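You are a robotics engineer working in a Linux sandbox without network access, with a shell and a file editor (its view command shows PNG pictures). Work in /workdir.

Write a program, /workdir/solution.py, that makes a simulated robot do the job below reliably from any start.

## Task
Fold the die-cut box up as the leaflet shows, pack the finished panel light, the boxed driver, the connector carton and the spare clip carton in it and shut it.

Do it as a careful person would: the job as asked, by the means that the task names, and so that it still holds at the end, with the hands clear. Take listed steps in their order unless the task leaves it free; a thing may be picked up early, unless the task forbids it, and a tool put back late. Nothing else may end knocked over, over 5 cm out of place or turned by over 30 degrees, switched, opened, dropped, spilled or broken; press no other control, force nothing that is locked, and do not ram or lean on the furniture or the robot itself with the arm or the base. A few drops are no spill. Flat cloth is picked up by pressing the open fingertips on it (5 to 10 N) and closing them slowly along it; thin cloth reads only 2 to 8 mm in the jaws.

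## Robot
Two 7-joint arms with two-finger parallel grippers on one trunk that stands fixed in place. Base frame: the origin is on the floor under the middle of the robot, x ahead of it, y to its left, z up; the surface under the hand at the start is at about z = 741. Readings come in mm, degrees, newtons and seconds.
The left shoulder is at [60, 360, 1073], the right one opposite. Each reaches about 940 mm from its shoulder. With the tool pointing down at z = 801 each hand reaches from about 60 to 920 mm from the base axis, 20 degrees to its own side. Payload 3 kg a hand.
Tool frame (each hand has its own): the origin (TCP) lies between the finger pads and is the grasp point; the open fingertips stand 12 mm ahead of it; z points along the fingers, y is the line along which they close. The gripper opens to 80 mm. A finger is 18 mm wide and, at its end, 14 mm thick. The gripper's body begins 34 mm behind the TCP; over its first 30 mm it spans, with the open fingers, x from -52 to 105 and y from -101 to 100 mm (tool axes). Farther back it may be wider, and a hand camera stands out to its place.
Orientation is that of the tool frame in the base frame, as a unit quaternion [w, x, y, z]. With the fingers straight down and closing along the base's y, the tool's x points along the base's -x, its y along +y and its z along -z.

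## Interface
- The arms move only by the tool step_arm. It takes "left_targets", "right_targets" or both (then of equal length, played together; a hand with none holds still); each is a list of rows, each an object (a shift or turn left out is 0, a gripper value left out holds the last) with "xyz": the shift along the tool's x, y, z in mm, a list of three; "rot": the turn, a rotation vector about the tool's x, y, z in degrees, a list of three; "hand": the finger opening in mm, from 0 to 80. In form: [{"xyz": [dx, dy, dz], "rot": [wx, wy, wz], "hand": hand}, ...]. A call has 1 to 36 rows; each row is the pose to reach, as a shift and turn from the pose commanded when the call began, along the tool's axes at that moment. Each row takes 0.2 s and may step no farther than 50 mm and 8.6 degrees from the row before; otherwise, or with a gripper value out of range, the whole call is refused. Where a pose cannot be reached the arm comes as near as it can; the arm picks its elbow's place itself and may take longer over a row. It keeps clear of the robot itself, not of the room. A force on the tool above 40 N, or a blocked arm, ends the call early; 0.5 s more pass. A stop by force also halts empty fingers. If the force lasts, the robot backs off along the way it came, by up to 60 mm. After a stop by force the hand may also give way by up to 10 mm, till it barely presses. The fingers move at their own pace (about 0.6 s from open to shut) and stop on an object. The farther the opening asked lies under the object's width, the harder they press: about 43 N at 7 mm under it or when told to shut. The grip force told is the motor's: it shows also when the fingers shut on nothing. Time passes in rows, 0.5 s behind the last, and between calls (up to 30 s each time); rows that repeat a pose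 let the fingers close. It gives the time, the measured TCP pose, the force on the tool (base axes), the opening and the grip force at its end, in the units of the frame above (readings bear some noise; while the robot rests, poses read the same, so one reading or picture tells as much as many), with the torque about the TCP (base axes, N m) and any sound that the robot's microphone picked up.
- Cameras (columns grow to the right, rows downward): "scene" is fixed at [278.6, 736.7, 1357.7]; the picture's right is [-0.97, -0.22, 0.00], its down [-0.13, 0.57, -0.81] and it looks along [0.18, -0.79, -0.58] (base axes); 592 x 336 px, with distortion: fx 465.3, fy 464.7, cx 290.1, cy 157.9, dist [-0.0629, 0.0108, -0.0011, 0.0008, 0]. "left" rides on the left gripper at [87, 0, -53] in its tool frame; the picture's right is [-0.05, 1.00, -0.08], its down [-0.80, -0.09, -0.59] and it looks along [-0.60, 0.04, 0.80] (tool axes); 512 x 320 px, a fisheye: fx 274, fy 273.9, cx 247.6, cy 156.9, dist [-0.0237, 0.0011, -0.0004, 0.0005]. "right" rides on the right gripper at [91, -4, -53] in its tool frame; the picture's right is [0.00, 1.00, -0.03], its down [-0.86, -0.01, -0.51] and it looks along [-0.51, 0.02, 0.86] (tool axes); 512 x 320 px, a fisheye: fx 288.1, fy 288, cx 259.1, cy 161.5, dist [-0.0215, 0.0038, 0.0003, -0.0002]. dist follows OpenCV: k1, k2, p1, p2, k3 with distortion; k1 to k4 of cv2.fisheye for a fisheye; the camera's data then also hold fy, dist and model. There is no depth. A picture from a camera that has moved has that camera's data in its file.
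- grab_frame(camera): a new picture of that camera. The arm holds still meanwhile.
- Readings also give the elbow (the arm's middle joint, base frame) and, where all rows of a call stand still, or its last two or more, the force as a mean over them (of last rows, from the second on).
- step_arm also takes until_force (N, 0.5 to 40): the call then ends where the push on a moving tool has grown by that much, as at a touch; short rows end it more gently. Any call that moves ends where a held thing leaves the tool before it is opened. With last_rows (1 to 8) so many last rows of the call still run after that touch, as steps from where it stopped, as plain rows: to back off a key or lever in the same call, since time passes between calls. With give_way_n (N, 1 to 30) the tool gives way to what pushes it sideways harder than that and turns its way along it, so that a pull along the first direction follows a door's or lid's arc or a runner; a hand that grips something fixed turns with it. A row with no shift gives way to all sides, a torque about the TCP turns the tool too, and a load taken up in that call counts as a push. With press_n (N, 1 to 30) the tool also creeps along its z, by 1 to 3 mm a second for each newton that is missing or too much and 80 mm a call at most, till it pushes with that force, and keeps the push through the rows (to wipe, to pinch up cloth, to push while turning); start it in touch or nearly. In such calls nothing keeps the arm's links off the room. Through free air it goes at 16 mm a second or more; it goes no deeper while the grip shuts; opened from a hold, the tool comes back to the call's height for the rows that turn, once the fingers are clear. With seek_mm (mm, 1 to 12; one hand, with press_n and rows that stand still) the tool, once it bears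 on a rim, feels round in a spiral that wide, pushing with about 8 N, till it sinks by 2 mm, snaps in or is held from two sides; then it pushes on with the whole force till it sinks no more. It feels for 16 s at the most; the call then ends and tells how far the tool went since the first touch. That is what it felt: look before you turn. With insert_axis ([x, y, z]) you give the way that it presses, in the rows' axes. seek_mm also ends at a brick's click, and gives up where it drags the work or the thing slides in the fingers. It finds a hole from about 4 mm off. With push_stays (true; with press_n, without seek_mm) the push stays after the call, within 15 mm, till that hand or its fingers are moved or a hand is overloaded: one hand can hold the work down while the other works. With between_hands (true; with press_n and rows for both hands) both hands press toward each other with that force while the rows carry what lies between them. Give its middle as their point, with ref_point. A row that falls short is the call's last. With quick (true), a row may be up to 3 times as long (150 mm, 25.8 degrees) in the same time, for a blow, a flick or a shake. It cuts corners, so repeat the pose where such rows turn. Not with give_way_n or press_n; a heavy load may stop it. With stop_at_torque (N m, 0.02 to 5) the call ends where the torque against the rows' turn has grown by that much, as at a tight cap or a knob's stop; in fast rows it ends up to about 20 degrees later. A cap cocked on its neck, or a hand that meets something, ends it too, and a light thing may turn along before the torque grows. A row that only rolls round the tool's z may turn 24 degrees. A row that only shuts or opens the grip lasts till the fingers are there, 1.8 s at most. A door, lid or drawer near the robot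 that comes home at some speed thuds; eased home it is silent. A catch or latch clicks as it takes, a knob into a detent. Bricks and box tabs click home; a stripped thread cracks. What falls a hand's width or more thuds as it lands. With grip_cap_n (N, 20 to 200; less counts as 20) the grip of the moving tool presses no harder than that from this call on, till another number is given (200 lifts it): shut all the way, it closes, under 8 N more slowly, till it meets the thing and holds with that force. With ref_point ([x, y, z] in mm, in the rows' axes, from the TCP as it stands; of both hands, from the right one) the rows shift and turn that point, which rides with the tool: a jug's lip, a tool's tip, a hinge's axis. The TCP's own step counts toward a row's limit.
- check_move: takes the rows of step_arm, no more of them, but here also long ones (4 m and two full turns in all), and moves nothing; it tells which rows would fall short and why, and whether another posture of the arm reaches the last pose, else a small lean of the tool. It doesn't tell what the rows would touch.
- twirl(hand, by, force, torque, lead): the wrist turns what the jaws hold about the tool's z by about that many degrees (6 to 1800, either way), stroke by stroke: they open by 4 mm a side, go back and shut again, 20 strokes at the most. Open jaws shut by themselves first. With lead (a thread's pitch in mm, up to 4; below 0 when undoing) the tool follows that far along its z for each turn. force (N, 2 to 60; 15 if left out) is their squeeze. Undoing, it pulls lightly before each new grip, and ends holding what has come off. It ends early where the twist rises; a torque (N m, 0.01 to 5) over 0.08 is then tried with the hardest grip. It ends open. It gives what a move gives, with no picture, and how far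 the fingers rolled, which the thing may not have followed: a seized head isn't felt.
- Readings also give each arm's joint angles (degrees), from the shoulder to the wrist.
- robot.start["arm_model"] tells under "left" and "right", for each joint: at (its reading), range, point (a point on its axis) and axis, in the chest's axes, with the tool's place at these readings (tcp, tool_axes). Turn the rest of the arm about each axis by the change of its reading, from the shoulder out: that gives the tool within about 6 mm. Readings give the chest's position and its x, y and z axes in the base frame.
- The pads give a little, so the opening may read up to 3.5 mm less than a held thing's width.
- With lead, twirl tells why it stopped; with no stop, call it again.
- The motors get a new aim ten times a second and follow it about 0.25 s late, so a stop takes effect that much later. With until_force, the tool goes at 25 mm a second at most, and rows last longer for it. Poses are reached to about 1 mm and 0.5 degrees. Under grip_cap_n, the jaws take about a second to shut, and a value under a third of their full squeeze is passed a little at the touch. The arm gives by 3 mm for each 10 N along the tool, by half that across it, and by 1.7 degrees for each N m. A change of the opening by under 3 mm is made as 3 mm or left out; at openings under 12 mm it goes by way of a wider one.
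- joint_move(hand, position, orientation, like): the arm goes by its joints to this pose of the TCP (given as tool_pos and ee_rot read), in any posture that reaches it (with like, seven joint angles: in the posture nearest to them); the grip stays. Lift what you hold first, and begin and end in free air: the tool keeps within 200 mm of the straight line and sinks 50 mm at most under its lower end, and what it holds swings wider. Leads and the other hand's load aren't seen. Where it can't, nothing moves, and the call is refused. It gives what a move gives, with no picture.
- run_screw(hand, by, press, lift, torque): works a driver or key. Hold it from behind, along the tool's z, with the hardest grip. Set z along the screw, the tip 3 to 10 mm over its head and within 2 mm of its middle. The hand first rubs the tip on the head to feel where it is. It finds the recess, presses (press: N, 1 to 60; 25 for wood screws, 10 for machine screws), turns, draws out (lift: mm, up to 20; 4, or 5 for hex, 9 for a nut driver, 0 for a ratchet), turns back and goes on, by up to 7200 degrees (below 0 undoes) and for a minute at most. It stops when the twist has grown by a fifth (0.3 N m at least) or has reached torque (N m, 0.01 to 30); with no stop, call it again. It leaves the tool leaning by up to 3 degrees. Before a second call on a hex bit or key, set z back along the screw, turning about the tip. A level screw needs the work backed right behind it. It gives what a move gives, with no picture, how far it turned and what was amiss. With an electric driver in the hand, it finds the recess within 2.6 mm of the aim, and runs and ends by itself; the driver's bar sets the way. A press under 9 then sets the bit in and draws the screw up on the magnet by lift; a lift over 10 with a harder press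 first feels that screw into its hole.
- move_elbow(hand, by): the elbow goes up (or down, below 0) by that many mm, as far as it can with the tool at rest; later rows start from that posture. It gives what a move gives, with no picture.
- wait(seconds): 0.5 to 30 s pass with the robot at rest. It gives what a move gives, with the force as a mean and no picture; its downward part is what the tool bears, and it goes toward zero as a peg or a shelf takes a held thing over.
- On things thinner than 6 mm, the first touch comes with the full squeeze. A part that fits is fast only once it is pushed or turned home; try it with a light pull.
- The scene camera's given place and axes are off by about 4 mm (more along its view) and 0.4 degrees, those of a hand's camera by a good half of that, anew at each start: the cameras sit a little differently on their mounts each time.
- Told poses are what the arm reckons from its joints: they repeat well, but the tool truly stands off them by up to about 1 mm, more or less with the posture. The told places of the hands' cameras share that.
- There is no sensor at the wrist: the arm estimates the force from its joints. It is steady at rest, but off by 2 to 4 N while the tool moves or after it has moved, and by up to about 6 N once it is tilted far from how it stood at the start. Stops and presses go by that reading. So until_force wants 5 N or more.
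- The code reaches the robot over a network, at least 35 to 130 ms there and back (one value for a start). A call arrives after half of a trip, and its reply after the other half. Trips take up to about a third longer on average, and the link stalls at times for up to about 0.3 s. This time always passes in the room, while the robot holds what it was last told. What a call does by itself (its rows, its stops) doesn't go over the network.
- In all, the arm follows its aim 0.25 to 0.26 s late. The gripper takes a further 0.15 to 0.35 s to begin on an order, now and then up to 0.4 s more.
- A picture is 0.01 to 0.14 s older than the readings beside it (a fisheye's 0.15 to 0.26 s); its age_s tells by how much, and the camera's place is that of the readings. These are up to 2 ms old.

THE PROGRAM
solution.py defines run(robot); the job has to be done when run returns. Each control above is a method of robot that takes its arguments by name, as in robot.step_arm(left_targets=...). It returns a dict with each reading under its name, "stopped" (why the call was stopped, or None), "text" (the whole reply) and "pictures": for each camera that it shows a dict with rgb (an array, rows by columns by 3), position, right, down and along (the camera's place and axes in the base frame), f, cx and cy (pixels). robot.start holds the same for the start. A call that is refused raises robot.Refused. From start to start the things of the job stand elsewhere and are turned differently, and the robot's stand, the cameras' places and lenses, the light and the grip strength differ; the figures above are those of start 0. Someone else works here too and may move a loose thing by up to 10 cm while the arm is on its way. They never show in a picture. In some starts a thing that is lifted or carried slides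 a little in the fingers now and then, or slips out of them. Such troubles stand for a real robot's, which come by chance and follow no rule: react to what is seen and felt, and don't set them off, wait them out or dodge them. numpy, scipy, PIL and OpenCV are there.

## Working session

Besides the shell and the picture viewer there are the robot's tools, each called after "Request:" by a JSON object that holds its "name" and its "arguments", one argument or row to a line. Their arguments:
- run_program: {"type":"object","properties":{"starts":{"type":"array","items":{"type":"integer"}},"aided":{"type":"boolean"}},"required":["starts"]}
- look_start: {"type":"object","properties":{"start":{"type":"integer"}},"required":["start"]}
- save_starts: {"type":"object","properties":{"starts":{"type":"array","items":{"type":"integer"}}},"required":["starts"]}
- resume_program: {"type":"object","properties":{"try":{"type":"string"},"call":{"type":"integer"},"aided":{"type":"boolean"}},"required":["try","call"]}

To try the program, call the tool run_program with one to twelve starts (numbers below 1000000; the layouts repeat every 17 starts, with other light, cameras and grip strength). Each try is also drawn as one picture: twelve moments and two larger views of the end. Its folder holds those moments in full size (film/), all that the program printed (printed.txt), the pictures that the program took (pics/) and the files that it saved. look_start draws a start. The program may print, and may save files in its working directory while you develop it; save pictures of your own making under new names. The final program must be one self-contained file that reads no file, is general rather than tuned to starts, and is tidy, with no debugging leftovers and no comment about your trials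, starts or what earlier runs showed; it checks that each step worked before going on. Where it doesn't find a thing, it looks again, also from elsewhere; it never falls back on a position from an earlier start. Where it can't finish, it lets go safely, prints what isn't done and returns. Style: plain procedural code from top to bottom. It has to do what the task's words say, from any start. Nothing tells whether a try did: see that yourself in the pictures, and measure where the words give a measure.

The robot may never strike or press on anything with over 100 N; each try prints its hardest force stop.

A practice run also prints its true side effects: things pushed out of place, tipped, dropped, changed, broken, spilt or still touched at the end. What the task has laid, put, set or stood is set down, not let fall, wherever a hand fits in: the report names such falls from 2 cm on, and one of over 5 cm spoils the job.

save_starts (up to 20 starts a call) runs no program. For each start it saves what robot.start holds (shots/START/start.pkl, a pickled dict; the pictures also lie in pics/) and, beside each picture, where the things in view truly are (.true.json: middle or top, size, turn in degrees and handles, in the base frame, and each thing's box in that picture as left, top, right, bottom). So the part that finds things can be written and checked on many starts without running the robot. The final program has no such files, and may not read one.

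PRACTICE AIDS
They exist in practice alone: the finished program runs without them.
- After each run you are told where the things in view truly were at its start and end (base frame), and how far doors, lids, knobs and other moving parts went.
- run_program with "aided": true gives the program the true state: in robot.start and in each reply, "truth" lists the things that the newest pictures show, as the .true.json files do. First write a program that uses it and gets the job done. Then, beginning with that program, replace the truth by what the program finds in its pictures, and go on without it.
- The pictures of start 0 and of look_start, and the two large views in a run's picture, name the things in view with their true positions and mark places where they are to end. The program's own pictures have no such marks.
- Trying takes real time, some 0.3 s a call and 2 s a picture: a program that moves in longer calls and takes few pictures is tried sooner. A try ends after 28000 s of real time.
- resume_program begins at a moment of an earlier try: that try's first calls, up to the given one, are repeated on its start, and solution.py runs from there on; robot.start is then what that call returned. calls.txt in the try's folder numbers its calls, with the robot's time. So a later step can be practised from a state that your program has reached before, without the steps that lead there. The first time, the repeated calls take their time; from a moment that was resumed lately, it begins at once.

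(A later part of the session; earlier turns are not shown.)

```bash
cd /workdir && cat s3.py
```

```text
# ---------------------------------------------------------------- getting ready

ELBOW = {'left': 10, 'right': 38}
SHOULDER = np.array([60.0, -360.0])
SPANS = {'boxed driver': 0, 'connector carton': 1, 'spare clip carton': 1}   # how each is held for packing


def survey():
    """Look over the table and find the blank, the panel light and the cartons."""
    for shift in (0, -70, 60):
        views = []
        for x, lean, *places in ((440, 20, 230, -360), (570, 10, 380, -280), (690, 0, 180, -450)):
            for hand, y in zip(HANDS, places):
                travel(hand, [(np.array([x + shift, y + shift, 1080.0]), orient(180, lean), 80)])
            views += [take_view(hand) for hand in HANDS]
        job.origin, job.yaw, share = find_blank(views, 741)
        if share < 0.6:
            continue
        map_table(views)
        lamp = find_lamp(views[::2])
        if lamp is None:
            continue
        job.rack = lamp.middle
        job.cartons = {name: find_carton(name, views[1::2]) for name in CARTONS}
        if all(job.cartons.values()):
            return
    raise Stuck('not everything was found')


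def plan_places():
    """Where the box is to stand (x, y, yaw) at each stage: in reach, and clear of the rack and the leaflet."""
    def edge(y):
        return np.polyval(job.edge, y)
    y = min(-40, job.rack[1] - 310)
    job.side_place = np.array([np.clip(480, edge(y) + 125, edge(y) + 140), y, -9])
    y = min(0, job.rack[1] - 345)
    job.tray_place = np.array([np.clip(500, edge(y) + 125, edge(y) + 170), y, -6])
    y = min(90, job.rack[1] - 165)
    job.wing_place = np.array([max(edge(y - 260) + 146, edge(y) + 125, 450), y, -9])
    y = min(0, job.rack[1] - 300)
    job.pack_place = np.array([np.clip(500, edge(y) + 135, edge(y) + 180), y, 0])


def distance_to(mask):
    return ndimage.distance_transform_edt(~mask) * CELL


def at_place(field, points):
    cells = np.clip(np.round((points[..., :2] - GRID[0, 0]) / CELL), 0, np.subtract(field.shape, 1)).astype(int)
    return field[cells[..., 0], cells[..., 1]]


def room_around_blank():
    """How far each place of the table is from all that the blank will pass over."""
    path = [*np.linspace([*job.origin[:2], job.yaw], job.side_place, 5), job.tray_place, job.wing_place, job.pack_place]
    return distance_to(np.any([covered_by_box(GRID, place, place[2]) for place in path], 0))


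def grasp_clearance(name, pose):
    """How far the open hand stays from the leaflet and from the other cartons."""
    half = pose[2] / 2 + FINGER + 3
    hand = np.vstack([block((-9, 9), (-half, half), (TIP, 0)), block((-30, 30), np.arange(-100, 101, 25), (-34,)),
                      block((-52, 106), (-25, 25), (-50, -100))]) @ pose[1].T + pose[0]
    gaps = [norm(hand[:, None, :2] - job.leaflet).min(initial=100) + 10]
    for other in (job.cartons[other] for other in job.cartons if other != name):
        local = (hand - other.foot) @ spin(UP, other.yaw)
        gaps.append(norm(np.maximum(abs(local) - np.multiply(other.size, (0.5, 0.5, 1)), 0)).min())
    return min(gaps)


def choose_grasp(name, spans, leans):
    """The best grasp with the jaws along the carton's length (span 0) or width (span 1), or None."""
    carton = job.cartons[name]
    outward = carton.foot[:2] - SHOULDER
    options = []
    for span in spans:
        for turn in (90 * span + 90, 90 * span + 270):
            relative = (carton.yaw + turn - bearing(outward) - 85) % 360 + 85
            azimuth = relative + bearing(outward)
            camera_far = np.cos(np.radians(relative)) > 0
            for lean in leans if relative < 378 and 100 < azimuth < 420 else ():
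                toward = heading(azimuth + 180 * camera_far)
                pose = (carton.foot + max(20, carton.size[2] - 6) * UP, orient(azimuth, *toward * lean),
                        min(carton.size[span] + 20, 80))
                reach = norm(outward + 210 * np.sin(np.radians(lean)) * toward)
                clearance = grasp_clearance(name, pose)
                if reach < 772 and clearance > 4 and (camera_far or lean <= 20):
                    options.append((lean + pose[2] / 4 + abs(relative - 200) / 20 - 3 * min(clearance, 20), pose))
    return min(options, key=lambda option: option[0])[1] if options else None


def spot_carton(name):
    """Look at a carton from close by, and around for it if it is no longer there."""
    last = job.cartons[name].foot[:2]
    places = [last, last + [50, -40], job.aim['right'][0][:2], box_point(-40, -200, 0)[:2], box_point(-40, 0, 0)[:2]]
    places += [np.array([np.polyval(job.edge, y) + depth, y]) for y in (-350, -550) for depth in (120, 380)]
    for number, place in enumerate(places):
        for height in (300 if number else 180, 180, 200):
            outward = place - [0.4 * height, 0] - SHOULDER
            eye = SHOULDER + outward / norm(outward) * np.clip(norm(outward), 300, 730)
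            lean = 20 if norm(outward) < 280 else 0
            above = np.r_[eye, job.origin[2] + height], orient(180, lean), 80
            travel('right', [raised(job.aim['right'], 180), above])
            set_elbow('right', 0)
            views = [take_view('right')]
            carton = find_carton(name, views)
            if carton is None:
                break
            job.cartons[name], moved, place = carton, norm(carton.foot[:2] - place), carton.foot[:2]
            if height < 300 and moved < 25 and carton.share > 0.8:
                return
    raise Stuck(f'the {name} was not found')


def take_carton(name, grasp):
    """Pick a carton up. Returns whether it is in the fingers."""
    position, rotation, width = grasp
    travel('right', [raised(grasp, 150)])
    set_elbow('right', 0)
    travel('right', [shifted(grasp, 30 * UP)], step=20)
    if not feel('right', grasp):
        held = set_fingers('right', 0, grip_cap_n=20)
        if held > 15 and abs(min(held + 21, 80) - width) < 4:
            return not go('right', [raised((position, rotation), 135)], step=15) and holds_something('right')
        set_fingers('right', width)
    travel('right', [raised(job.aim['right'], 135)], step=15)
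    return False


def holds_something(hand):
    return reading(hand, 'grip_width') > 15 and reading(hand, 'grasp_force') > 5


def set_aside(name, room):
    """Put a carton on a free part of the table that is easy to reach."""
    for _ in range(4):
        spot_carton(name)
        carton, grasp = job.cartons[name], choose_grasp(name, (0, 1), (0, 20, 32, 44))
        if grasp is None:
            break
        reach = norm(GRID - SHOULDER)
        leaflet = np.zeros(room.shape, bool)
        leaflet[tuple(((job.leaflet - GRID[0, 0]) / CELL).astype(int).T)] = True
        margins = [room - 100, distance_to(~job.table) - 55, distance_to(leaflet) - 135, 740 - reach, reach - 330,
                   job.tray_place[1] - 200 - GRID[..., 1], np.full(room.shape, 10)]
        margins += [norm(GRID - other.foot[:2]) - 105 for other in job.cartons.values() if other is not carton]
        spot = GRID.reshape(-1, 2)[np.argmax(30 * np.min(margins, 0) - norm(GRID - carton.foot[:2]))]
        down = np.r_[spot, grasp[0][2]], grasp[1]
        if take_carton(name, grasp) and not go('right', [raised(down, 135), shifted(down, 18 * UP)], step=20):
            feel('right', shifted(down, -8 * UP))
            carton.foot[:2], placed = spot, holds_something('right')
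            set_fingers('right', grasp[2], grip_cap_n=200)
            travel('right', [raised(down, 120)], step=20)
            if placed:
                return
    raise Stuck(f'the {name} could not be moved')


def clear_work_place():
    stand_aside('right')
    touch_card('left', 10, 20, box_orient(180))
    job.origin[2] = job.aim['left'][0][2] - TIP - 3
    stand_aside('left')
    plan_places()
    room = room_around_blank()
    for name, carton in sorted(job.cartons.items(), key=lambda item: at_place(room, item[1].foot)):
        if at_place(room, carton.foot) < 90 or not choose_grasp(name, [SPANS[name]], [0]):
            set_aside(name, room)


def look_at_blank():
    for hand in HANDS:
        stand_aside(hand)
    origin, yaw, share = find_blank([take_view(hand) for hand in HANDS], job.origin[2])
    if share < 0.5:
        raise Stuck('the blank was not found')
    job.origin[:2], job.yaw = origin[:2], yaw


def slide_blank():
    """Slide the blank to the work place under both hands."""
    look_at_blank()
    for _ in range(4):
        touch_card('left', 10, 70, box_orient(180))
        touch_card('right', 60, -190, box_orient(180))
        job.origin[2] = np.mean([job.aim[hand][0][2] for hand in HANDS]) - TIP - 3
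        shift, turn = np.r_[job.side_place[:2] - job.origin[:2], 0], job.side_place[2] - job.yaw
        ways = {}
        for hand in HANDS:
            position, rotation = job.aim[hand]
            ways[hand] = [(position - depth * UP, rotation) for depth in (1, 2, 3)]
            for t in np.linspace(0, 1, 6):
                turned = spin(UP, turn * t)
                ways[hand].append((job.origin + shift * t + turned @ (position - job.origin) - 4 * UP, turned @ rotation))
        if not move(ways, step=8, turn=2):
            job.origin, job.yaw = job.origin + shift, job.yaw + turn
        for hand in HANDS:
            travel(hand, [raised(job.aim[hand], 105)])
        look_at_blank()
        if norm(job.side_place[:2] - job.origin[:2]) < 12 and abs(job.side_place[2] - job.yaw) < 3:
            return
    raise Stuck('the blank did not slide')


def check_cameras():
    """Find how each hand's camera truly sits, from views of the flat blank from three sides."""
    views = []
    for hand, v, azimuth in (('left', 60, 0), ('right', -110, 360)):
        views.append(take_view(hand))
        for pose in ((box_point(90, v, 235), box_orient(azimuth)), (box_point(-70, v, 210), box_orient(180, 10))):
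            travel(hand, [pose])
            views.append(take_view(hand))
        stand_aside(hand)

    def model(values, view):
        error = values[3:9] if view['hand'] == 'left' else values[9:]
        return box_outline(remounted(view, error), np.r_[values[:2], job.origin[2]], values[2], job.folds)
    values = fit_outline(views, model, np.r_[job.origin[:2], job.yaw, np.zeros(12)],
                         [10, 10, 2] + 2 * [2.5, 2.5, 2.5, 0.25, 0.25, 0.25], (6, 3, 2))
    job.origin[:2], job.yaw, job.mount = values[:2], values[2], {'left': values[3:9], 'right': values[9:]}


# ---------------------------------------------------------------- folding the tray

def end_name(s):
    return 'far' if s > 0 else 'near'


def overlook(hand, u, v, rotation, *creases):
    """Look down on the box with one hand while the other holds it."""
    travel(hand, [raised(job.aim[hand], 100), (box_point(u, v, 165), rotation, 80)])
    look([hand], *creases)


def lift_edge(hand, edge, out, radius, azimuth, load, rise, onward):
    """Raise a flat panel: push one finger's pad on its cut edge and carry the edge up by friction.

    The ways rise and onward are lists of (mm inward, height, opening, lean toward v).
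    Returns whether the edge came along.
    """
    out, corner = box_vector(*out, 0), box_point(*edge, 0)
    overhangs = table_depth(corner) < -18
    upright = spin(np.cross(UP, out), 10 if overhangs else 3) @ box_orient(azimuth)
    finger = np.sign(upright[:, 1] @ out)

    def at(inward, height, width=60, lean=0):
        rotation = spin(box_vector(-1, 0, 0), lean) @ upright
        return corner - out * inward + height * UP - rotation @ [0, finger * width / 2, TIP], rotation, width
    hover(hand, at(-6, 8), 90, ELBOW[hand])
    if feel(hand, at(-6, -5)):
        corner[2] += job.aim[hand][0][2] - at(0, 0)[0][2]
    elif overhangs:
        corner[2], load = corner[2] - 4, 4.5
    push = 4
    stopped = go(hand, [at(-6, -0.7), at(push, -0.7)], step=1.4)
    while not stopped and reading(hand, 'grasp_force') < load and reading(hand, 'ft_force') @ out < 25 and push < 25:
        push += min(4, 1.2 * (load + 0.6 - reading(hand, 'grasp_force')))
        stopped = go(hand, [at(push, -0.7)], step=1.4)
    arc = [at(push + radius - np.sqrt(radius ** 2 - z ** 2), z) for z in (0.5, *range(2, 23, 2), 25)]
    stopped = stopped or go(hand, arc + [at(push - 3 + x, z) for x, z in rise], step=4)
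    lifted = not stopped and reading(hand, 'grasp_force') > 1.2
    if not lifted or go(hand, [at(push - 4 + x, *rest) for x, *rest in onward], step=8):
        go(hand, [at(-6, 34)], step=10)
    return lifted


def overfold(hand, s, crease, width, rotation, tops):
    """Push a raised side or wing far over with the shut fingers, so that it springs back to upright."""
    def at(angle):
        cosine, sine = heading(angle)
        radius = width if angle < 90 else width - 13
        height = max(1.5 + radius * sine - 1.5 * cosine - (13 + 10 * cosine if angle < 90 else 0), 4)
        return box_point(crease[0] + s * (radius * cosine + 1.5 * sine + 9), crease[1], height + TIP), rotation, 0
    travel(hand, [raised(at(20), 90)])
    travel(hand, [at(20)], step=20)
    way = [at(angle) for angle in (35, 45, 55, 65)]
    for top in tops:
        angles = (*np.linspace(80, top - 15, 6), top - 11, top - 8, top - 5, top - 2, top)
        if go(hand, way + [at(angle) for angle in angles]):
            break
        way = [at(125), at(105)]
    go(hand, [at(125), at(105), at(80), at(65)])


def stand_up(panel, s, crease, width, load, rounds, enough):
    """Fold a side or wing (s = 1: the far one, -1: the near one) until it stands by itself."""
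    hand, holder = ('right', 'left')[::s]
    name, (u, v), rotation = f'{end_name(s)} {panel}', crease, box_orient(270 + 90 * s, 0, -14 * s)
    rise = [(14, 0.62 * width), (0.46 * width, 0.72 * width)]
    onward = [(0.67 * width, 0.75 * width, 44, -9 * s), (1.57 * width - 31, 0.78 * width, 28, -16 * s),
              (10, 0.67 * width, 24, -16 * s), (-5, width, 24, -16 * s)]
    hold_down(holder, -46 * s, v + 34 * s, box_orient(270 - 90 * s, -15 * s, 13 * s), 21, elbow=ELBOW[holder])
    for attempt in range(9):
        keep_holding()
        if job.folds[name] > 26:
            overfold(hand, s, (u * s, v - 13 * s), width, rotation, rounds.pop(0))
            job.folds[name] = 83
        elif lift_edge(hand, ((u + width) * s, v), (s, 0), width, 180 + 90 * s, min(load + 0.7 * attempt, 10), rise, onward):
            job.folds[name] = 40
        overlook(hand, 125 * s, v - 13 * s, rotation, name)
        if job.folds[name] > enough or not rounds:
            break
    if job.folds[name] < enough - 6:
        raise Stuck(f'the {name} does not stay up')
    for each in (hand, holder):
        stand_aside(each, max(230, SIDE[each] * v + 200))
    look(HANDS)


def fold_sides():
    for s in (-1, 1):
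        rounds = [np.linspace(147, 154, 6) + 2 * s, np.array([154, 156]) + 2 * s, np.array([157, 159]) + 2 * s]
        stand_up('side', s, (119.5, -10 * s), 53.3, 6.3, rounds, 78)


def pinch_side(v):
    hover('left', (box_point(-120 - 40 * heading(job.folds['near side'])[0], v, 43), box_orient(90), 28), elbow=10)
    if not 0.5 < set_fingers('left', 0, grip_cap_n=200) < 8:
        raise Stuck('the side wall was not gripped')


def let_side_go(aside=230):
    set_fingers('left', 28)
    travel('left', [raised(job.aim['left'], 105)])
    stand_aside('left', aside)


def shift_tray(place):
    """Slide the tray along the table by its near wall."""
    pinch_side(-40)
    job.origin[:2], job.yaw = place[:2], place[2]
    go('left', [(box_point(-120, -40, 43.5), box_orient(90))], step=12, turn=2)
    let_side_go()
    stand_aside('right')
    look(HANDS)


def fold_ear(s, t):
    """Grip an ear and turn it in, then pinch it flat against its side so that it stays square."""
    hand, side = 'left' if t > 0 else 'right', f'{end_name(s)} side'
    name = f"{end_name(s)} {'front' if t > 0 else 'back'} ear"
    upright = box_orient(180 - 90 * t)
    leaning = box_orient(180 - 90 * t, 3 * s)
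    crease = box_point(119.5 * s, 94.3 * t, 1.5) - 40 * leaning[:, 2]

    def turned(angle, width):
        turn = spin(-leaning[:, 2], angle * s * t)
        return crease + turn @ box_vector(0, 38 * t, 0), turn @ leaning, width

    def at(outer_pad, v, width):
        return box_point((outer_pad - width / 2) * s, v * t, 36), upright, width
    keep_holding()
    hover(hand, shifted(turned(0, 56), box_vector(6 * s, 0, 0)), 95, 5)
    go(hand, [turned(0, 30), turned(0, 5), turned(0, 5)])
    go(hand, [turned(angle, 5) for angle in (*np.linspace(0, 120, 18), *np.linspace(120, 60, 10))])
    go(hand, [turned(60, 30)] * 3 + [shifted(turned(60, 30), 45 * UP)])
    for least in (12, 9):
        hover(hand, at(140, 146, 50), 85)
        way = [at(140, 110, 50), at(136, 90, 50), at(128, 80, 50)]
        for width in (40, 30, 20, least):
            way += [opened(way[-1], width)] * 2 + [at(123.5, 68, width)]
        go(hand, way, step=12)
        go(hand, [opened(way[-1], 40)] * 2 + [at(123.5, 68, 40)] + [opened(at(123.5, 68, 40), 80)] * 2, step=12)
        go(hand, [at(128, 60, 80), at(120, 60, 80), at(120, 60, 80), at(134, 60, 80)], step=4)
        job.folds[name] = 88
        overlook(hand, 100 * s, 115 * t, upright, name, side)
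        if job.folds[name] > 80:
            return
    raise Stuck(f'the {name} does not stay in')


def fold_ears():
    shift_tray(job.tray_place)
    for t, holder, v in ((1, 'right', -170), (-1, 'left', 140)):
        hold_down(holder, 0, v, box_orient(180 + 90 * t), 15, elbow=8)
        fold_ear(1, t)
        fold_ear(-1, t)
        stand_aside(OTHER[holder])
        stand_aside(holder)
        look(HANDS)


def crease_front():
    """Stand the raised inner wall up, grip it and carry it round. Returns whether the front wall came along."""
    def pushing(wall, slope, width, gap=0):
        v, z = (99, 0) + 53 * heading(wall) + 58.3 * heading(slope)
        return box_point(0, v + gap - width / 2, z), box_orient(180), width

    def carrying(wall, width):
        return box_point(0, *((97.5, 45) + (55, 47) * heading(wall))), box_orient(180, 0, wall / 15), width
    wall, slope = job.folds['front'], job.folds['front'] + job.folds['ledge'] + 3
    gripped = wall + 0.6 * (100 - slope) * (wall > 10)
    hover('left', pushing(wall, slope, 50, 12))
    way = [pushing(*stage) for stage in np.linspace((wall, slope, 50), (gripped, 102, 16), 12)]
    go('left', way + way[-1:] * 2 + [shifted(way[-1], box_vector(0, 4, -13)), carrying(gripped, 16)], step=6)
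    came = (0.5 < set_fingers('left', 0, grip_cap_n=200) < 8
            and not go('left', [carrying(angle, 0) for angle in np.linspace(gripped, 91, 14)])
            and 0.5 < reading('left', 'grip_width') < 7)
    go('left', [carrying(angle, 0) for angle in np.linspace(90, 50, 6)] if came else [job.aim['left']])
    set_fingers('left', 40)
    go('left', [raised(job.aim['left'], 130)])
    job.folds.update(front=42 if came else 15, ledge=30)
    return came


def raise_front():
    for attempt in range(8):
        keep_holding()
        if job.folds['front'] + job.folds['ledge'] > 20:
            if crease_front():
                overlook('left', -40, 150, box_orient(180), 'ledge')
                return
        elif lift_edge('left', (0, 209), (0, 1), 80, 180, min(5.4 + 0.5 * attempt, 7.5), [(12, 35), (26, 47)],
                       [(42, 53), (52, 54), (30, 49), (10, 34), (-8, 34)]):
            job.folds.update(ledge=33, inner=3)
        overlook('left', -40, 150, box_orient(180), 'front', 'ledge')
    raise Stuck('the front wall did not fold')


def roll_front():
    """Roll the inner wall over the ears with one finger while the other backs the front wall."""
    def on_inner_wall(wall, slope, radius):
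        return ((97.5, 1.5) + 53 * heading(wall) + 7 * heading(wall + min(0.8 * (slope - wall), 90))
                + radius * heading(slope) + 1.5 * heading(slope - 90))

    def pushing(wall, slope, lean, width):
        rotation = box_orient(180, 0, lean)
        return box_point(0, *on_inner_wall(wall, slope, 44)) - rotation @ [0, -width / 2 - FINGER, TIP], rotation, width

    def backing(wall, slope, lean, slack=0):
        contact, outward = on_inner_wall(wall, slope, 28), heading(wall - 90)
        width = (((97.5, 1.5) - contact) @ outward + 1.5) / (heading(-lean) @ outward)
        return on_back_pad(box_point(0, *contact), lean, width + slack)
    keep_holding()
    hover('left', shifted(pushing(42, 72, 5, 30), box_vector(0, 22, 0)), 125)
    jammed = (go('left', [pushing(42, 72, 5, 30), pushing(60, 99, 14, 50), pushing(74, 125, 24, 60), pushing(77, 146, 34, 60)], step=10)
              or go('left', [backing(77, 158, 34, 20)] + [backing(77, 166, 34, slack) for slack in (18, 13, 8, 4, 0, 0)], step=4)
              or go('left', [backing(78, 178, 32), backing(90, 180, 26)], step=2)
              or go('left', [backing(91, 172, 26), backing(90, 184, 24)], step=2))
    if not jammed:
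        travel('right', [shifted(job.aim['right'], box_vector(0, -25, 60))], step=15)
        stand_aside('right')
        jammed = go('left', [backing(90, slope, np.interp(slope, (184, 240), (24, 0))) for slope in np.linspace(186, 245, 20)])
    if jammed:
        raise Stuck('the inner wall jammed')


def lock_front():
    """Squeeze the two walls together and press them down until the tabs click into their slots."""
    upright = box_orient(180)
    go('left', [(box_point(0, 99.5 - w / 2, z), upright, w) for w, z in ((26, 42), (29, 37), (32, 32), (32, 28))], step=3)
    job.heard = ''
    for v in (89, 89, 92, 92, 92):
        go('left', [(box_point(0, v, 28), upright, 30)] * 4)
        if set_fingers('left', 0, grip_cap_n=200) < 10.5:
            break
    go('left', [(box_point(0, 94.5, 28), upright, 30)] * 4)
    set_fingers('left', 0, grip_cap_n=200)
    set_fingers('left', 0, grip_cap_n=20)
    for newtons in (12, 20, 27):
        if job.heard.count('click') < 2:
            go('left', [job.aim['left']] * 10, press_n=newtons)
    eased = shifted(job.aim['left'], 12 * UP)
    travel('left', [eased] + [opened(eased, 40)] * 4 + [raised(eased, 115)], step=12)
    stand_aside('left')
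    if job.heard.count('click') < 2:
        raise Stuck('the tabs did not click home')
    job.folds.update({name: 90 for name in PANELS if job.folds[name]})
    look(HANDS)


def fold_front():
    hold_down('right', 0, -38, box_orient(270, 0, -16), 21, elbow=30)
    raise_front()
    roll_front()
    lock_front()


# ---------------------------------------------------------------- creasing the lid

AJAR = 13       # the angle at which the creased back wall holds the lid off the table


def backward(angle):
    """The direction of a panel behind the tray that has risen by this angle."""
    return box_vector(0, *heading(180 - angle))


def on_lid(angle, distance):
    """A point of the lid's middle line; up to 90 degrees the back wall turns with the lid."""
    return box_point(0, -97.5, 1.5) + 53 * backward(min(angle, 90)) + distance * backward(angle)


def raise_back():
    """Crease the back wall by lifting the lid at its far wing."""
    def at(angle, width):
        grip = on_lid(angle, 117) + box_vector(117, 0, 0) + 30 * backward(angle + 90)
        return grip, box_orient(270, 0, angle - 18), width
    hover('right', at(0, 30), 110, 25)
    if not 0.5 < set_fingers('right', 0, grip_cap_n=200) < 8:
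        raise Stuck('the wing was not gripped')
    go('right', [at(angle, 0) for angle in np.linspace(0, 64, 24)])
    go('right', [at(angle, 0) for angle in np.linspace(60, 20, 9)] + [at(20, 30)] * 4)
    travel('right', [shifted(at(20, 30), 60 * UP)], step=15)
    travel('right', [(box_point(-90, -300, 150), box_orient(180), 80)])
    job.folds['back'] = AJAR
    look(['right'], 'back')


def flap_grip(lid, flap, width, out=26):
    return on_lid(lid, 185.2) + out * backward(lid + flap), box_orient(180, 0, lid + flap - 90), width


def on_back_pad(point, lean, width):
    """The pose that puts the tip of the rear finger's pad at this point."""
    rotation = box_orient(180, 0, lean)
    return point - rotation @ [0, -width / 2, TIP], rotation, width


def behind_lid(angle, distance, lean=-35, width=76):
    return on_back_pad(on_lid(angle, distance) - 1.5 * backward(angle + 90), lean, width)


def hook_under(angle, distance, lean):
    """Slip the rear finger's tip under the lid, up to this place. A lid that lies too low is raised first."""
    for attempt in range(3):
        if attempt or job.folds['back'] < angle + 1:
            raise_back()
        outside, under = behind_lid(angle, distance + 40, lean), behind_lid(angle, distance, lean)
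        travel('right', [raised(job.aim['right'], 150), shifted(outside, 120 * UP)])
        set_elbow('right', 0)
        travel('right', [shifted(outside, 22 * UP)], step=15)
        if not go('right', [outside, under], until_force=6, step=3) or norm(job.aim['right'][0] - under[0]) < 5:
            return
        travel('right', [shifted(outside, 22 * UP), shifted(outside, 120 * UP)], step=15)
    raise Stuck('the finger did not get under the lid')


def fold_flap():
    """Lift the lid by the flap's end, grip the flap, and fold it over while letting the lid down."""
    hook_under(3.7, 217.5, -35)
    go('right', [behind_lid(angle, np.interp(angle, (4, 45), (217, 200)), np.interp(angle, (15, 45), (-35, -45)))
                 for angle in np.linspace(5, 45, 16)])
    go('right', [behind_lid(45, 200, -45, width) for width in (60, 44, 28, 12)] + [flap_grip(45, 0, 0)] * 4, step=8)
    if not 0.5 < set_fingers('right', 0) < 8:
        raise Stuck('the flap was not gripped')
    stages = [*np.linspace((45, 0), (AJAR, 90), 24), *np.linspace((AJAR, 97), (AJAR, 118), 4)]
    stages += [*np.linspace((AJAR, 118), (AJAR, 60), 10)]
    if go('right', [flap_grip(*stage, 0) for stage in stages]) or reading('right', 'grip_width') < 0.5:
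        raise Stuck('the flap did not fold')
    job.folds.update(back=AJAR, flap=60)


def crease_lid():
    """Fold the wings, the back wall and the flap. The right hand goes on holding the box by its flap."""
    shift_tray(job.wing_place)
    stand_aside('right', 460)
    for s in (-1, 1):
        stand_up('wing', s, (115, -262), 42.5, 8.5, [[167, 167], [167], [170], [172]], 88)
    shift_tray(job.pack_place)
    pinch_side(70)
    raise_back()
    fold_flap()
    let_side_go()
```

```bash
cd /workdir && cat s2.py
```

```text
# ---------------------------------------------------------------- cameras

def block(xs, ys, zs):
    return np.array([[x, y, z] for x in xs for y in ys for z in zs], float)


HAND_BLOCKS = [block((-32, 32), (-102, 102), (-32, -105)), block((-56, 108), (-26, 26), (-50, -100)),
               block((64, 108), (-26, 26), (-30, -60)), block((-55, 55), (-85, 85), (-105, -260))]


def project(view, points):
    """Where points show in a hand camera's fisheye picture."""
    x, y, z = np.moveaxis((points - view['eye']) @ view['axes'], -1, 0)
    radius = np.hypot(x, y) + 1e-9
    angle = np.minimum(np.arctan2(radius, z), 1.4)
    scale = angle * np.polyval([*view['dist'][::-1], 1], angle ** 2) / radius
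    return np.stack([view['cx'] + view['f'] * x * scale, view['cy'] + view['fy'] * y * scale], -1)


def pick(image, pixels):
    """The image's values at these pixels; 0 outside it."""
    flat = pixels.reshape(-1, 2).astype(np.float32)
    padded = np.vstack([flat, np.zeros((1000 - len(flat) % 1000, 2), np.float32)]).reshape(-1, 1000, 2)
    values = cv2.remap(image, padded, None, cv2.INTER_LINEAR).reshape(-1, *image.shape[2:])
    return values[:len(flat)].reshape(pixels.shape[:-1] + image.shape[2:])


def robot_free(view):
    """1 where the picture shows no part of the robot's hands and forearms, else 0."""
    mask = np.ones(view['rgb'].shape[:2], np.float32)
    for hand in HANDS:
        position, rotation = tool_pose(hand)
        half = reading(hand, 'grip_width') / 2
        finger = np.vstack([block((-11, 11), (half - 3, half + 16), (14,)),
                            block((-14, 14), (half - 3, half + 32), (-20, -36))])
        parts = [finger, finger * [1, -1, 1]] + HAND_BLOCKS[:1 if hand == view['hand'] else None]
        parts = [part @ rotation.T + position for part in parts]
        if hand != view['hand']:
            joints = arm_pose(hand, reading(hand, 'joint angles'))[2]
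            parts.append(np.vstack([joint + block(*[(-75, 75)] * 3) for joint in joints[[3, 4, 6]]]))
        for part in parts:
            points = np.linspace(part[:, None], part[None], 7).reshape(-1, 3)
            rays = points - view['eye']
            points = points[rays @ view['axes'][:, 2] > 0.2 * norm(rays)]
            if len(points):
                cv2.fillConvexPoly(mask, cv2.convexHull(project(view, points).astype(np.int32)), 0)
    mask[:2] = mask[-2:] = mask[:, :2] = mask[:, -2:] = 0
    return mask


def remounted(view, error):
    """The view with its camera shifted (mm) and turned (degrees) along its own axes."""
    turn = cv2.Rodrigues(np.radians(error[3:]))[0]
    return dict(view, eye=view['eye'] + view['axes'] @ error[:3], axes=view['axes'] @ turn)


def take_view(hand):
    job.reply = job.robot.wait(seconds=0.5)
    view = dict(job.robot.grab_frame(camera=hand)['pictures'][hand], hand=hand)
    view['eye'] = np.array(view['position'], float)
    view['axes'] = np.column_stack([view['right'], view['down'], view['along']])
    view['rgb'] = cv2.GaussianBlur(view['rgb'].astype(np.float32), (0, 0), 0.7)
    view['free'] = robot_free(view)
    return remounted(view, job.mount[hand])


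# An outline is (pixels, inward normals, shade): points along the edges that a model shows in one
# view, and for each the change of colour (a unit vector) that is expected on stepping inward.

def edge_profiles(view, outline, reach):
    """How strongly the expected edge shows at each offset along the normals."""
    pixels, normals, shade = outline
    offsets = np.arange(-reach - 1, reach + 1.1, 0.5)
    probes = pixels[:, None] + offsets[:, None] * normals[:, None]
    colours = pick(view['rgb'], probes)
    along = np.einsum('nkc,nc->nk', colours, shade)
    strength = (along[:, 2:] - along[:, :-2]) / (colours.mean((1, 2))[:, None] + 20)
    shown = (pick(view['free'], probes).min(1) > 0.99) & shade.any(1)
    return offsets[1:-1], strength * shown[:, None], shown


def edge_count(view, outline, reach):
    """How many points of the outline lie on an edge, and how many are in view."""
    _, strength, shown = edge_profiles(view, outline, reach)
    return np.tanh(np.maximum(strength.max(1), 0) ** 2 / 0.012).sum(), shown.sum()


def edge_evidence(views, model, values, reach=1):
    return np.sum([edge_count(view, model(values, view), reach) for view in views], 0)


def fit_outline(views, model, guess, doubt, reaches=(10, 6, 3, 2)):
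    """Adjust a model's values until its outline lies on the pictures' edges."""
    values, doubt = np.array(guess, float), np.array(doubt, float)
    for reach in reaches:
        slopes, gaps = [], []
        for view in views:
            outline = model(values, view)
            offsets, strength, _ = edge_profiles(view, outline, reach)
            best = (strength * (1 - 0.5 * (offsets / offsets[-1]) ** 2))[:, 1:-1].argmax(1) + 1
            before, peak, after = (strength[np.arange(len(best)), best + k] for k in (-1, 0, 1))
            good = (peak > 0.06) & (2 * peak > before + after)
            between = np.clip((after - before) / np.maximum(2 * peak - before - after, 1e-6) / 4, -0.5, 0.5)
            moved = [model(values + 0.01 * unit, view)[0] - outline[0] for unit in np.eye(len(values))]
            slopes.append(np.einsum('knc,nc->nk', moved, outline[1])[good] / 0.01)
            gaps.append((offsets[best] + between)[good])
        slopes, gaps, change = np.vstack(slopes), np.concatenate(gaps), np.zeros(len(values))
        for width in np.geomspace(reach, 0.3 + reach / 10, 8):
            weighted = slopes.T / (1 + ((gaps - slopes @ change) / width) ** 2) ** 2
            change = np.linalg.solve(weighted @ slopes + np.diag(doubt ** -2),
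                                     weighted @ gaps + (guess - values) / doubt ** 2)
        values += change
    return values


def polygon_samples(corners, spacing):
    """Points along a flat polygon's edges, and for each a neighbour along the edge and one inside."""
    corners = np.array(corners, float)
    samples = []
    for a, b in zip(corners, np.roll(corners, -1, 0)):
        count = int(norm(b - a) // spacing)
        along = (b - a) / norm(b - a)
        inward = corners.mean(0) - a - along * ((corners.mean(0) - a) @ along)
        for t in (np.arange(count) + 0.5) / max(count, 1):
            samples.append(a + (b - a) * t + np.array([0 * along, along, inward / norm(inward)]))
    return np.array(samples)


def outline_of(view, samples, shade):
    here, along, inside = np.moveaxis(project(view, samples), 1, 0)
    normals = (along - here)[:, ::-1] * [1, -1] / (norm(along - here)[:, None] + 1e-9)
    normals *= np.sign(np.sum(normals * (inside - here), 1))[:, None]
    return here, normals, np.broadcast_to(shade, (len(here), 3))


# ---------------------------------------------------------------- the box's shape

def mirrored(half):
    return half + [(-u, v) for u, v in half[::-1]]


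def die_cut():
    """The panels as name: (parent, point on the crease, direction away from the crease, corners)."""
    panels = {
        'floor': (None, None, None, mirrored([(119.5, -97.5), (119.5, 97.5)])),
        'front': ('floor', (0, 97.5), (0, 1), mirrored([(120, 97.5), (120, 150.5)])),
        'ledge': ('front', (0, 150.5), (0, 1), mirrored([(116.5, 150.5), (116.5, 157.4)])),
        'inner': ('ledge', (0, 157.4), (0, 1), mirrored([(116.5, 157.4), (113.5, 209)])),
        'back': ('floor', (0, -97.5), (0, -1), mirrored([(119.5, -97.5), (119.5, -150.5)])),
        'lid': ('back', (0, -150.5), (0, -1), mirrored([(115, -150.5), (115, -335.7)])),
        'flap': ('lid', (0, -335.7), (0, -1), mirrored([(109, -335.7), (97, -380)]))}
    for s, side in ((1, 'far'), (-1, 'near')):
        wall = [(119.5, -94.3), (172.8, -94.3), (172.8, 94.3), (119.5, 94.3)]
        ear = [(122.5, 94.3), (171, 94.3), (171, 134), (160, 154), (122.5, 154)]
        wing = [(115, -154), (128, -161), (141, -177), (157.5, -207), (157.5, -313), (115, -330)]
        panels[f'{side} side'] = 'floor', (119.5 * s, 0), (s, 0), np.multiply(wall, (s, 1))
        panels[f'{side} wing'] = 'lid', (115 * s, 0), (s, 0), np.multiply(wing, (s, 1))
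        for t, end in ((1, 'front'), (-1, 'back')):
            panels[f'{side} {end} ear'] = f'{side} side', (0, 94.3 * t), (0, t), np.multiply(ear, (s, t))
    return panels


PANELS = die_cut()
PANEL_SAMPLES = {name: polygon_samples(panel[3], 8) for name, panel in PANELS.items()}
SLOT_SAMPLES = np.vstack([polygon_samples([(u, 88.5), (u + 37, 88.5), (u + 37, 93), (u, 93)], 2.2) for u in (-84, 47)])
TABLE, BROWN, WHITE = range(3)
SHADES = np.zeros((3, 3, 3))
SHADES[BROWN, TABLE] = 0.85, 0.52, 0.05
SHADES[WHITE, TABLE] = 0.58, 0.58, 0.58
SHADES[WHITE, BROWN] = -0.1, 0.35, 0.93
SHADES[BROWN, WHITE] = 0.1, -0.35, -0.93


def panel_frames(origin, yaw, folds):
    """For each panel, the rotation and shift that take its flat (u, v, 0) to its middle plane."""
    frames = {'floor': (spin(UP, yaw), origin + 1.5 * UP)}
    for name, (parent, crease, away, _) in list(PANELS.items())[1:]:
        rotation, shift = frames[parent]
        turned = rotation @ spin([away[1], -away[0], 0], folds[name])
        frames[name] = turned, shift + (rotation - turned)[:, :2] @ crease
    return frames


def in_polygon(points, corners):
    corners = np.array(corners, float)
    normals = (np.roll(corners, -1, 0) - corners)[:, ::-1] * [1, -1]
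    sides = points @ normals.T > np.sum(corners * normals, 1)
    return sides.all(-1) | ~sides.any(-1)


def first_hits(eye, points, frames):
    """The colour and the number of the panel that the rays toward these points meet first."""
    nearest, colour, panel = np.full(len(points), np.inf), np.full(len(points), TABLE), np.full(len(points), -1)
    for number, (name, (rotation, shift)) in enumerate(frames.items()):
        start, rays = (eye - shift) @ rotation, (points - eye) @ rotation
        length = (1.5 * np.sign(start[2]) - start[2]) / (rays[:, 2] + 1e-9)
        hit = (0 < length) & (length < nearest) & in_polygon(start[:2] + length[:, None] * rays[:, :2], PANELS[name][3])
        nearest[hit], colour[hit], panel[hit] = length[hit], BROWN if start[2] > 0 else WHITE, number
    return colour, panel


def box_edges(view, origin, yaw, folds):
    """Points along the edges of the box's panels and slots, and their shades as this view shows them."""
    frames = panel_frames(origin, yaw, folds)
    samples, backs, owners = [], [], []
    for number, (name, (rotation, shift)) in enumerate(frames.items()):
        normal = rotation[:, 2] * np.sign((view['eye'] - shift) @ rotation[:, 2])
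        samples.append(PANEL_SAMPLES[name] @ rotation[:, :2].T + shift + 1.5 * normal)
        backs += [-2 * normal] * len(samples[-1])
        owners += [number] * len(samples[-1])
    samples, backs = np.vstack(samples), np.array(backs)
    slots = SLOT_SAMPLES @ spin(UP, yaw)[:, :2].T + origin + 3 * UP
    inward, rays = samples[:, 2] - samples[:, 0], samples[:, 0] - view['eye']
    probes = np.vstack([samples[:, 0] + 3 * inward, samples[:, 0] - 7 * inward, slots[:, 0]])
    (inside, outside, _), (panel, _, over_slot) = (np.split(part, [len(samples), 2 * len(samples)])
                                                   for part in first_hits(view['eye'], probes, frames))
    shown = (panel == owners) & (np.sum(backs * rays, 1) > 0.24 * norm(rays))
    top_shows = (inward[:, 2] < -0.8) & (inside == BROWN)
    slot_shows = (over_slot == 0) & (folds['inner'] < 45)
    shades = [SHADES[inside, outside] * shown[:, None], -SHADES[BROWN, TABLE] * slot_shows[:, None]]
    return np.vstack([samples + (backs * top_shows[:, None])[:, None], slots]), np.vstack(shades)


def box_outline(view, origin, yaw, folds):
    return outline_of(view, *box_edges(view, origin, yaw, folds))


def covered_by_box(points, origin, yaw):
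    """Which points of the table lie under the flat blank."""
    flat = (points - origin[:2]) @ spin(UP, yaw)[:2, :2]
    return np.any([in_polygon(flat, panel[3]) for panel in PANELS.values()], 0)


# ---------------------------------------------------------------- surveying the table

CELL = 4.0
GRID = np.dstack(np.meshgrid(np.arange(200, 1200, CELL), np.arange(-900, 800, CELL), indexing='ij'))


def from_above(view, height):
    """The picture laid on a level plane over GRID, and where it covers that plane."""
    pixels = project(view, np.dstack([GRID, np.full(GRID.shape[:2], height)]))
    return pick(view['rgb'], pixels), pick(view['free'], pixels) > 0.99


def find_blank(views, height):
    """Search the table for the flat blank's outline. Returns its origin, its yaw and the share that fits."""
    slopes = np.zeros((2, *GRID.shape[:2]), np.float32)
    for view in views:
        colours, seen = from_above(view, height)
        redness = np.log(colours[..., 0] + 10) - 0.5 * np.log(colours[..., 2] + 10)
        slope = np.array([ndimage.gaussian_filter(redness, 1.5, order) for order in ((1, 0), (0, 1))])
        slopes += slope / np.hypot(np.hypot(*slope), 0.06) * ndimage.binary_erosion(seen, iterations=5)
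    samples = np.vstack(list(PANEL_SAMPLES.values()))
    inward = samples[:, 2] - samples[:, 0]
    outer = ~covered_by_box(samples[:, 0] - 7 * inward, np.zeros(2), 0)
    best = []
    for yaw in range(-80, 81, 2):
        turn = spin(UP, yaw)[:2, :2]
        cells = np.round(samples[outer, 0] @ turn.T / CELL).astype(int) + 100
        pattern = np.zeros((201, 201, 2), np.float32)
        pattern[tuple(cells.T)] = inward[outer] @ turn.T
        score = sum(cv2.filter2D(slopes[k], -1, pattern[..., k], borderType=cv2.BORDER_CONSTANT) for k in (0, 1))
        best.append((score.max(), *GRID.reshape(-1, 2)[score.argmax()], height, yaw))

    def model(values, view):
        return box_outline(view, values[:3], values[3], dict.fromkeys(PANELS, 0))
    values = fit_outline(views, model, max(best)[1:], (30, 30, 15, 5))
    found, in_view = edge_evidence(views, model, values, 2)
    return values[:3], values[3], found / max(in_view, 150)


def against_table(view, height):
    """The view from above as (brightness, redness, blueness) relative to the bare table, and its cover."""
    colours, seen = from_above(view, height)
    logs = ndimage.gaussian_filter(np.log(colours + 12), (0.7, 0.7, 0))
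    tones = np.dstack([logs.mean(2), logs[..., 0] - logs[..., 1], logs[..., 2] - logs[..., 1]])
    seen = ndimage.binary_erosion(seen, iterations=2)
    sample = seen & job.bare
    return tones - np.median(tones[sample if sample.sum() > 50 else seen], 0), seen


def largest_patch(mask):
    patches = ndimage.label(mask)[0]
    return patches == np.bincount(patches[mask], minlength=2)[1:].argmax() + 1


def table_depth(points):
    """How far points lie beyond the table's near edge."""
    return points[..., 0] - np.polyval(job.edge, points[..., 1])


def map_table(views):
    """Find the bare table, its near edge and the leaflet that stands at its back."""
    blank = covered_by_box(GRID, job.origin, job.yaw)
    away = ndimage.distance_transform_edt(~blank) * CELL
    job.bare = (away > 15) & (away < 130) & (GRID[..., 0] > job.origin[0] - 100)
    dark, bright, looks = np.zeros((3, *blank.shape))
    for view in views:
        tones, seen = against_table(view, job.origin[2])
        looks += seen
        dark += seen & (tones[..., 0] < 0.4) & (norm(tones[..., 1:]) < 0.11)
        bright += seen & (tones[..., 0] > 0.5)
    bare = ndimage.binary_opening(ndimage.binary_closing(dark > 0), np.ones((7, 7)))
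    rim = bare[1:] & ~bare[:-1] & (np.roll(looks, 3, 0)[1:] > 0) & (away[1:] > 12)
    rim = GRID[1:][rim & (GRID[1:, :, 0] < job.origin[0])]
    lines = []
    for slope in np.arange(-0.3, 0.3, 0.005):
        counts, steps = np.histogram(rim[:, 0] - slope * rim[:, 1], np.arange(210, 700, 2))
        counts = np.convolve(counts, np.ones(5), 'same')
        lines.append((counts.max(), slope, steps[counts.argmax()]))
    count, *job.edge = max(lines)
    if count < 40:
        raise Stuck("the table's edge was not found")
    depth = table_depth(GRID)
    job.bare = largest_patch((bare | (away < 15)) & (depth > 0) & (depth < 660))
    hull = cv2.convexHull(np.argwhere(job.bare)[:, ::-1].astype(np.int32))
    job.table = cv2.fillConvexPoly(np.zeros(blank.shape, np.uint8), hull, 1) > 0
    job.bare &= bare
    tall = ndimage.binary_closing((bright > 0) & ~bare & (away > 8) & (depth > 330) & (depth < 560), iterations=2)
    job.leaflet = GRID[ndimage.binary_opening(tall & (abs(GRID[..., 1]) < 400), np.ones((9, 9)))]


# ---------------------------------------------------------------- finding the things

def search_box(views, spread):
    """The box's rough place (x, y, yaw) within this many mm of where it was."""
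    edges = [box_edges(view, job.origin, job.yaw, job.folds) for view in views]
    edges = [(samples[shades.any(1)][::2] - job.origin, shades[shades.any(1)][::2]) for samples, shades in edges]
    steps = np.arange(-spread, spread + 1, 8)
    scores = []
    for x, y, turn in block(steps, steps, np.arange(-(spread // 24), spread // 24 + 1) * 3):
        score = -0.1 * norm([x, y, 4 * turn])
        for view, (samples, shades) in zip(views, edges):
            outline = outline_of(view, samples @ spin(UP, turn).T + job.origin + [x, y, 0], shades)
            score += edge_count(view, outline, 4)[0]
        scores.append((score, job.origin[0] + x, job.origin[1] + y, job.yaw + turn))
    return max(scores)[1:]


def fitting_share(views, origin, yaw, folds):
    """The share of the box's outline that lies on edges, where it shows over the table and past the rack."""
    counts = []
    for view in views:
        samples, shades = box_edges(view, origin, yaw, folds)
        eye, rays = view['eye'], samples[:, 0] - view['eye']
        over_table = table_depth(eye + rays * (origin[2] - eye[2]) / rays[:, 2:]) > 5
        at_rack = eye + rays * np.clip((job.rack[1] - eye[1]) / (rays[:, 1:2] + 1e-9), 0, 1)
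        plain = over_table & (norm(at_rack - job.rack) > 110)
        counts.append(edge_count(view, outline_of(view, samples, shades * plain[:, None]), 1.5))
    found, in_view = np.sum(counts, 0)
    return found / max(in_view, 30)


def fit_box(views, creases, spread, least):
    """Update the box's place and the angles of these creases, if at least this share of its outline fits."""
    def model(values, view):
        folds = job.folds | dict(zip(creases, values[3:]))
        return box_outline(view, np.r_[values[:2], job.origin[2]], values[2], folds)
    guess = [*search_box(views, spread), *(job.folds[name] for name in creases)]
    doubt = [5, 5, 2] + [10] * len(creases)
    values = fit_outline(views, model, guess, doubt, (9, 5, 3))
    for k in range(3, len(values)):
        trials = [np.r_[values[:k], angle, values[k + 1:]] for angle in range(0, 110, 4)]
        scores = [np.dot(edge_evidence(views, model, trial, 2), (1, -0.4)) - abs(trial[k] - guess[k]) / 10
                  for trial in trials]
        values = trials[np.argmax(scores)]
    values = fit_outline(views, model, values, doubt, (3, 2))
    origin, folds = np.r_[values[:2], job.origin[2]], job.folds | dict(zip(creases, values[3:]))
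    if fitting_share(views, origin, values[2], folds) < least:
        return False
    job.origin, job.yaw, job.folds = origin, values[2], folds
    return True


def look(hands, *creases):
    """Measure anew where the box stands and how far these creases are folded."""
    for u, z in ((-45, 15), (90, 15), (-45, -30)):
        views = [take_view(hand) for hand in hands]
        if fit_box(views, creases, 24, 0.6) or fit_box(views, creases, 112, 0.5):
            return views
        for hand in hands:
            travel(hand, [shifted(job.aim[hand], box_vector(u, SIDE[hand] * z, z))])
    raise Stuck('the box is not where or how it should be')


LAMP_RIM = polygon_samples(85 * heading(np.arange(0, 360, 5)).T, 7)
BLUE = (-2.6, 3.4)
CARTONS = {  # size, weights of redness and blueness that single out its colour, shade of its edge
    'boxed driver': ((70, 36, 22), BLUE, (0.2, 0.45, 0.87)),
    'connector carton': ((42, 30, 20), (1.45, -1.45), (0.93, 0.33, -0.15)),
    'spare clip carton': ((42, 34, 20), (-4.0, -2.0), (0.05, 0.95, 0.3))}


def find_lamp(views):
    """The middle and the yaw of the panel light as it stands on edge, its flange to the left."""
    def model(values, view):
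        rotation = spin(UP, values[2]) @ spin([1, 0, 0], 92)
        rim = LAMP_RIM @ rotation[:, :2].T + [*values[:2], job.origin[2] + 89] - 15 * rotation[:, 2]
        return outline_of(view, rim, SHADES[WHITE, TABLE] * (rim[:, 0, 2:] > job.origin[2] + 70))
    fits = [(0, 0, 0, 0)]
    for view in views:
        tones, seen = against_table(view, job.origin[2] + 10)
        rack = largest_patch(seen & (tones[..., 1:] @ BLUE > 1) & job.table & (GRID[..., 1] > job.origin[1]))
        tones, seen = against_table(view, job.origin[2] + 150)
        white = seen & (tones[..., 0] > 0.6) & (norm(tones[..., 1:]) < 0.2)
        cells = GRID[largest_patch(white & ndimage.binary_dilation(rack, iterations=20))]
        for shift in block((-20, 0, 20, 40), (-8, 8), (0,)) if len(cells) > 50 else ():
            values = fit_outline(views, model, [*cells.mean(0), 0] + shift, (30, 30, 10))
            found, in_view = edge_evidence(views, model, values, 2)
            fits.append((found / max(in_view, 30), *values))
    share, x, y, yaw = max(fits)
    return SimpleNamespace(middle=np.array([x, y, job.origin[2] + 89]), yaw=yaw) if share > 0.5 else None


def carton_outline(view, values, size, base, shade):
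    samples = polygon_samples(mirrored([(size[0] / 2, -size[1] / 2), (size[0] / 2, size[1] / 2)]), 4)
    foot = samples @ spin(UP, values[2])[:, :2].T + [*values[:2], base]
    facing = np.sum((foot[:, 0] - foot[:, 2]) * (view['eye'] - foot[:, 0]), 1) > 60
    weights = np.r_[np.ones(len(foot)), facing]
    return outline_of(view, np.vstack([foot + size[2] * UP, foot]), weights[:, None] * shade)


def find_carton(name, views, lift=0):
    """A carton that lies on any of its faces, lift mm above the table, or None."""
    size, hue, shade = CARTONS[name]
    base, fits = job.origin[2] + lift, []
    for view in views:
        tones, seen = against_table(view, base + 20)
        coloured = ndimage.binary_closing(tones[..., 1:] @ hue > 1, iterations=2) & seen
        patches = ndimage.label(coloured & (norm(GRID - job.rack[:2]) > 140))[0]
        areas = np.bincount(patches.ravel()) * CELL ** 2 / (size[0] * size[1])
        cells = GRID[largest_patch(((0.25 < areas) & (areas < 3))[patches] & job.table)]
        for order in ((0, 1, 2), (0, 2, 1), (1, 2, 0)) if len(cells) else ():
            lying = np.take(size, order)

            def model(values, view):
                return carton_outline(view, values, lying, base, shade)
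            for yaw in range(0, 180, 20):
                values = fit_outline(views, model, [*cells.mean(0), yaw], (20, 20, 30), (6, 4, 2))
                found, in_view = edge_evidence(views, model, values)
                fits.append((found / max(in_view, 30) + 0.1 * (order[2] == 2), *values, *lying))
    if not fits or max(fits)[0] < 0.55:
        return None
    _, x, y, yaw, *lying = max(fits)
    return SimpleNamespace(foot=np.array([x, y, base]), yaw=yaw, size=lying, share=max(fits)[0])
```

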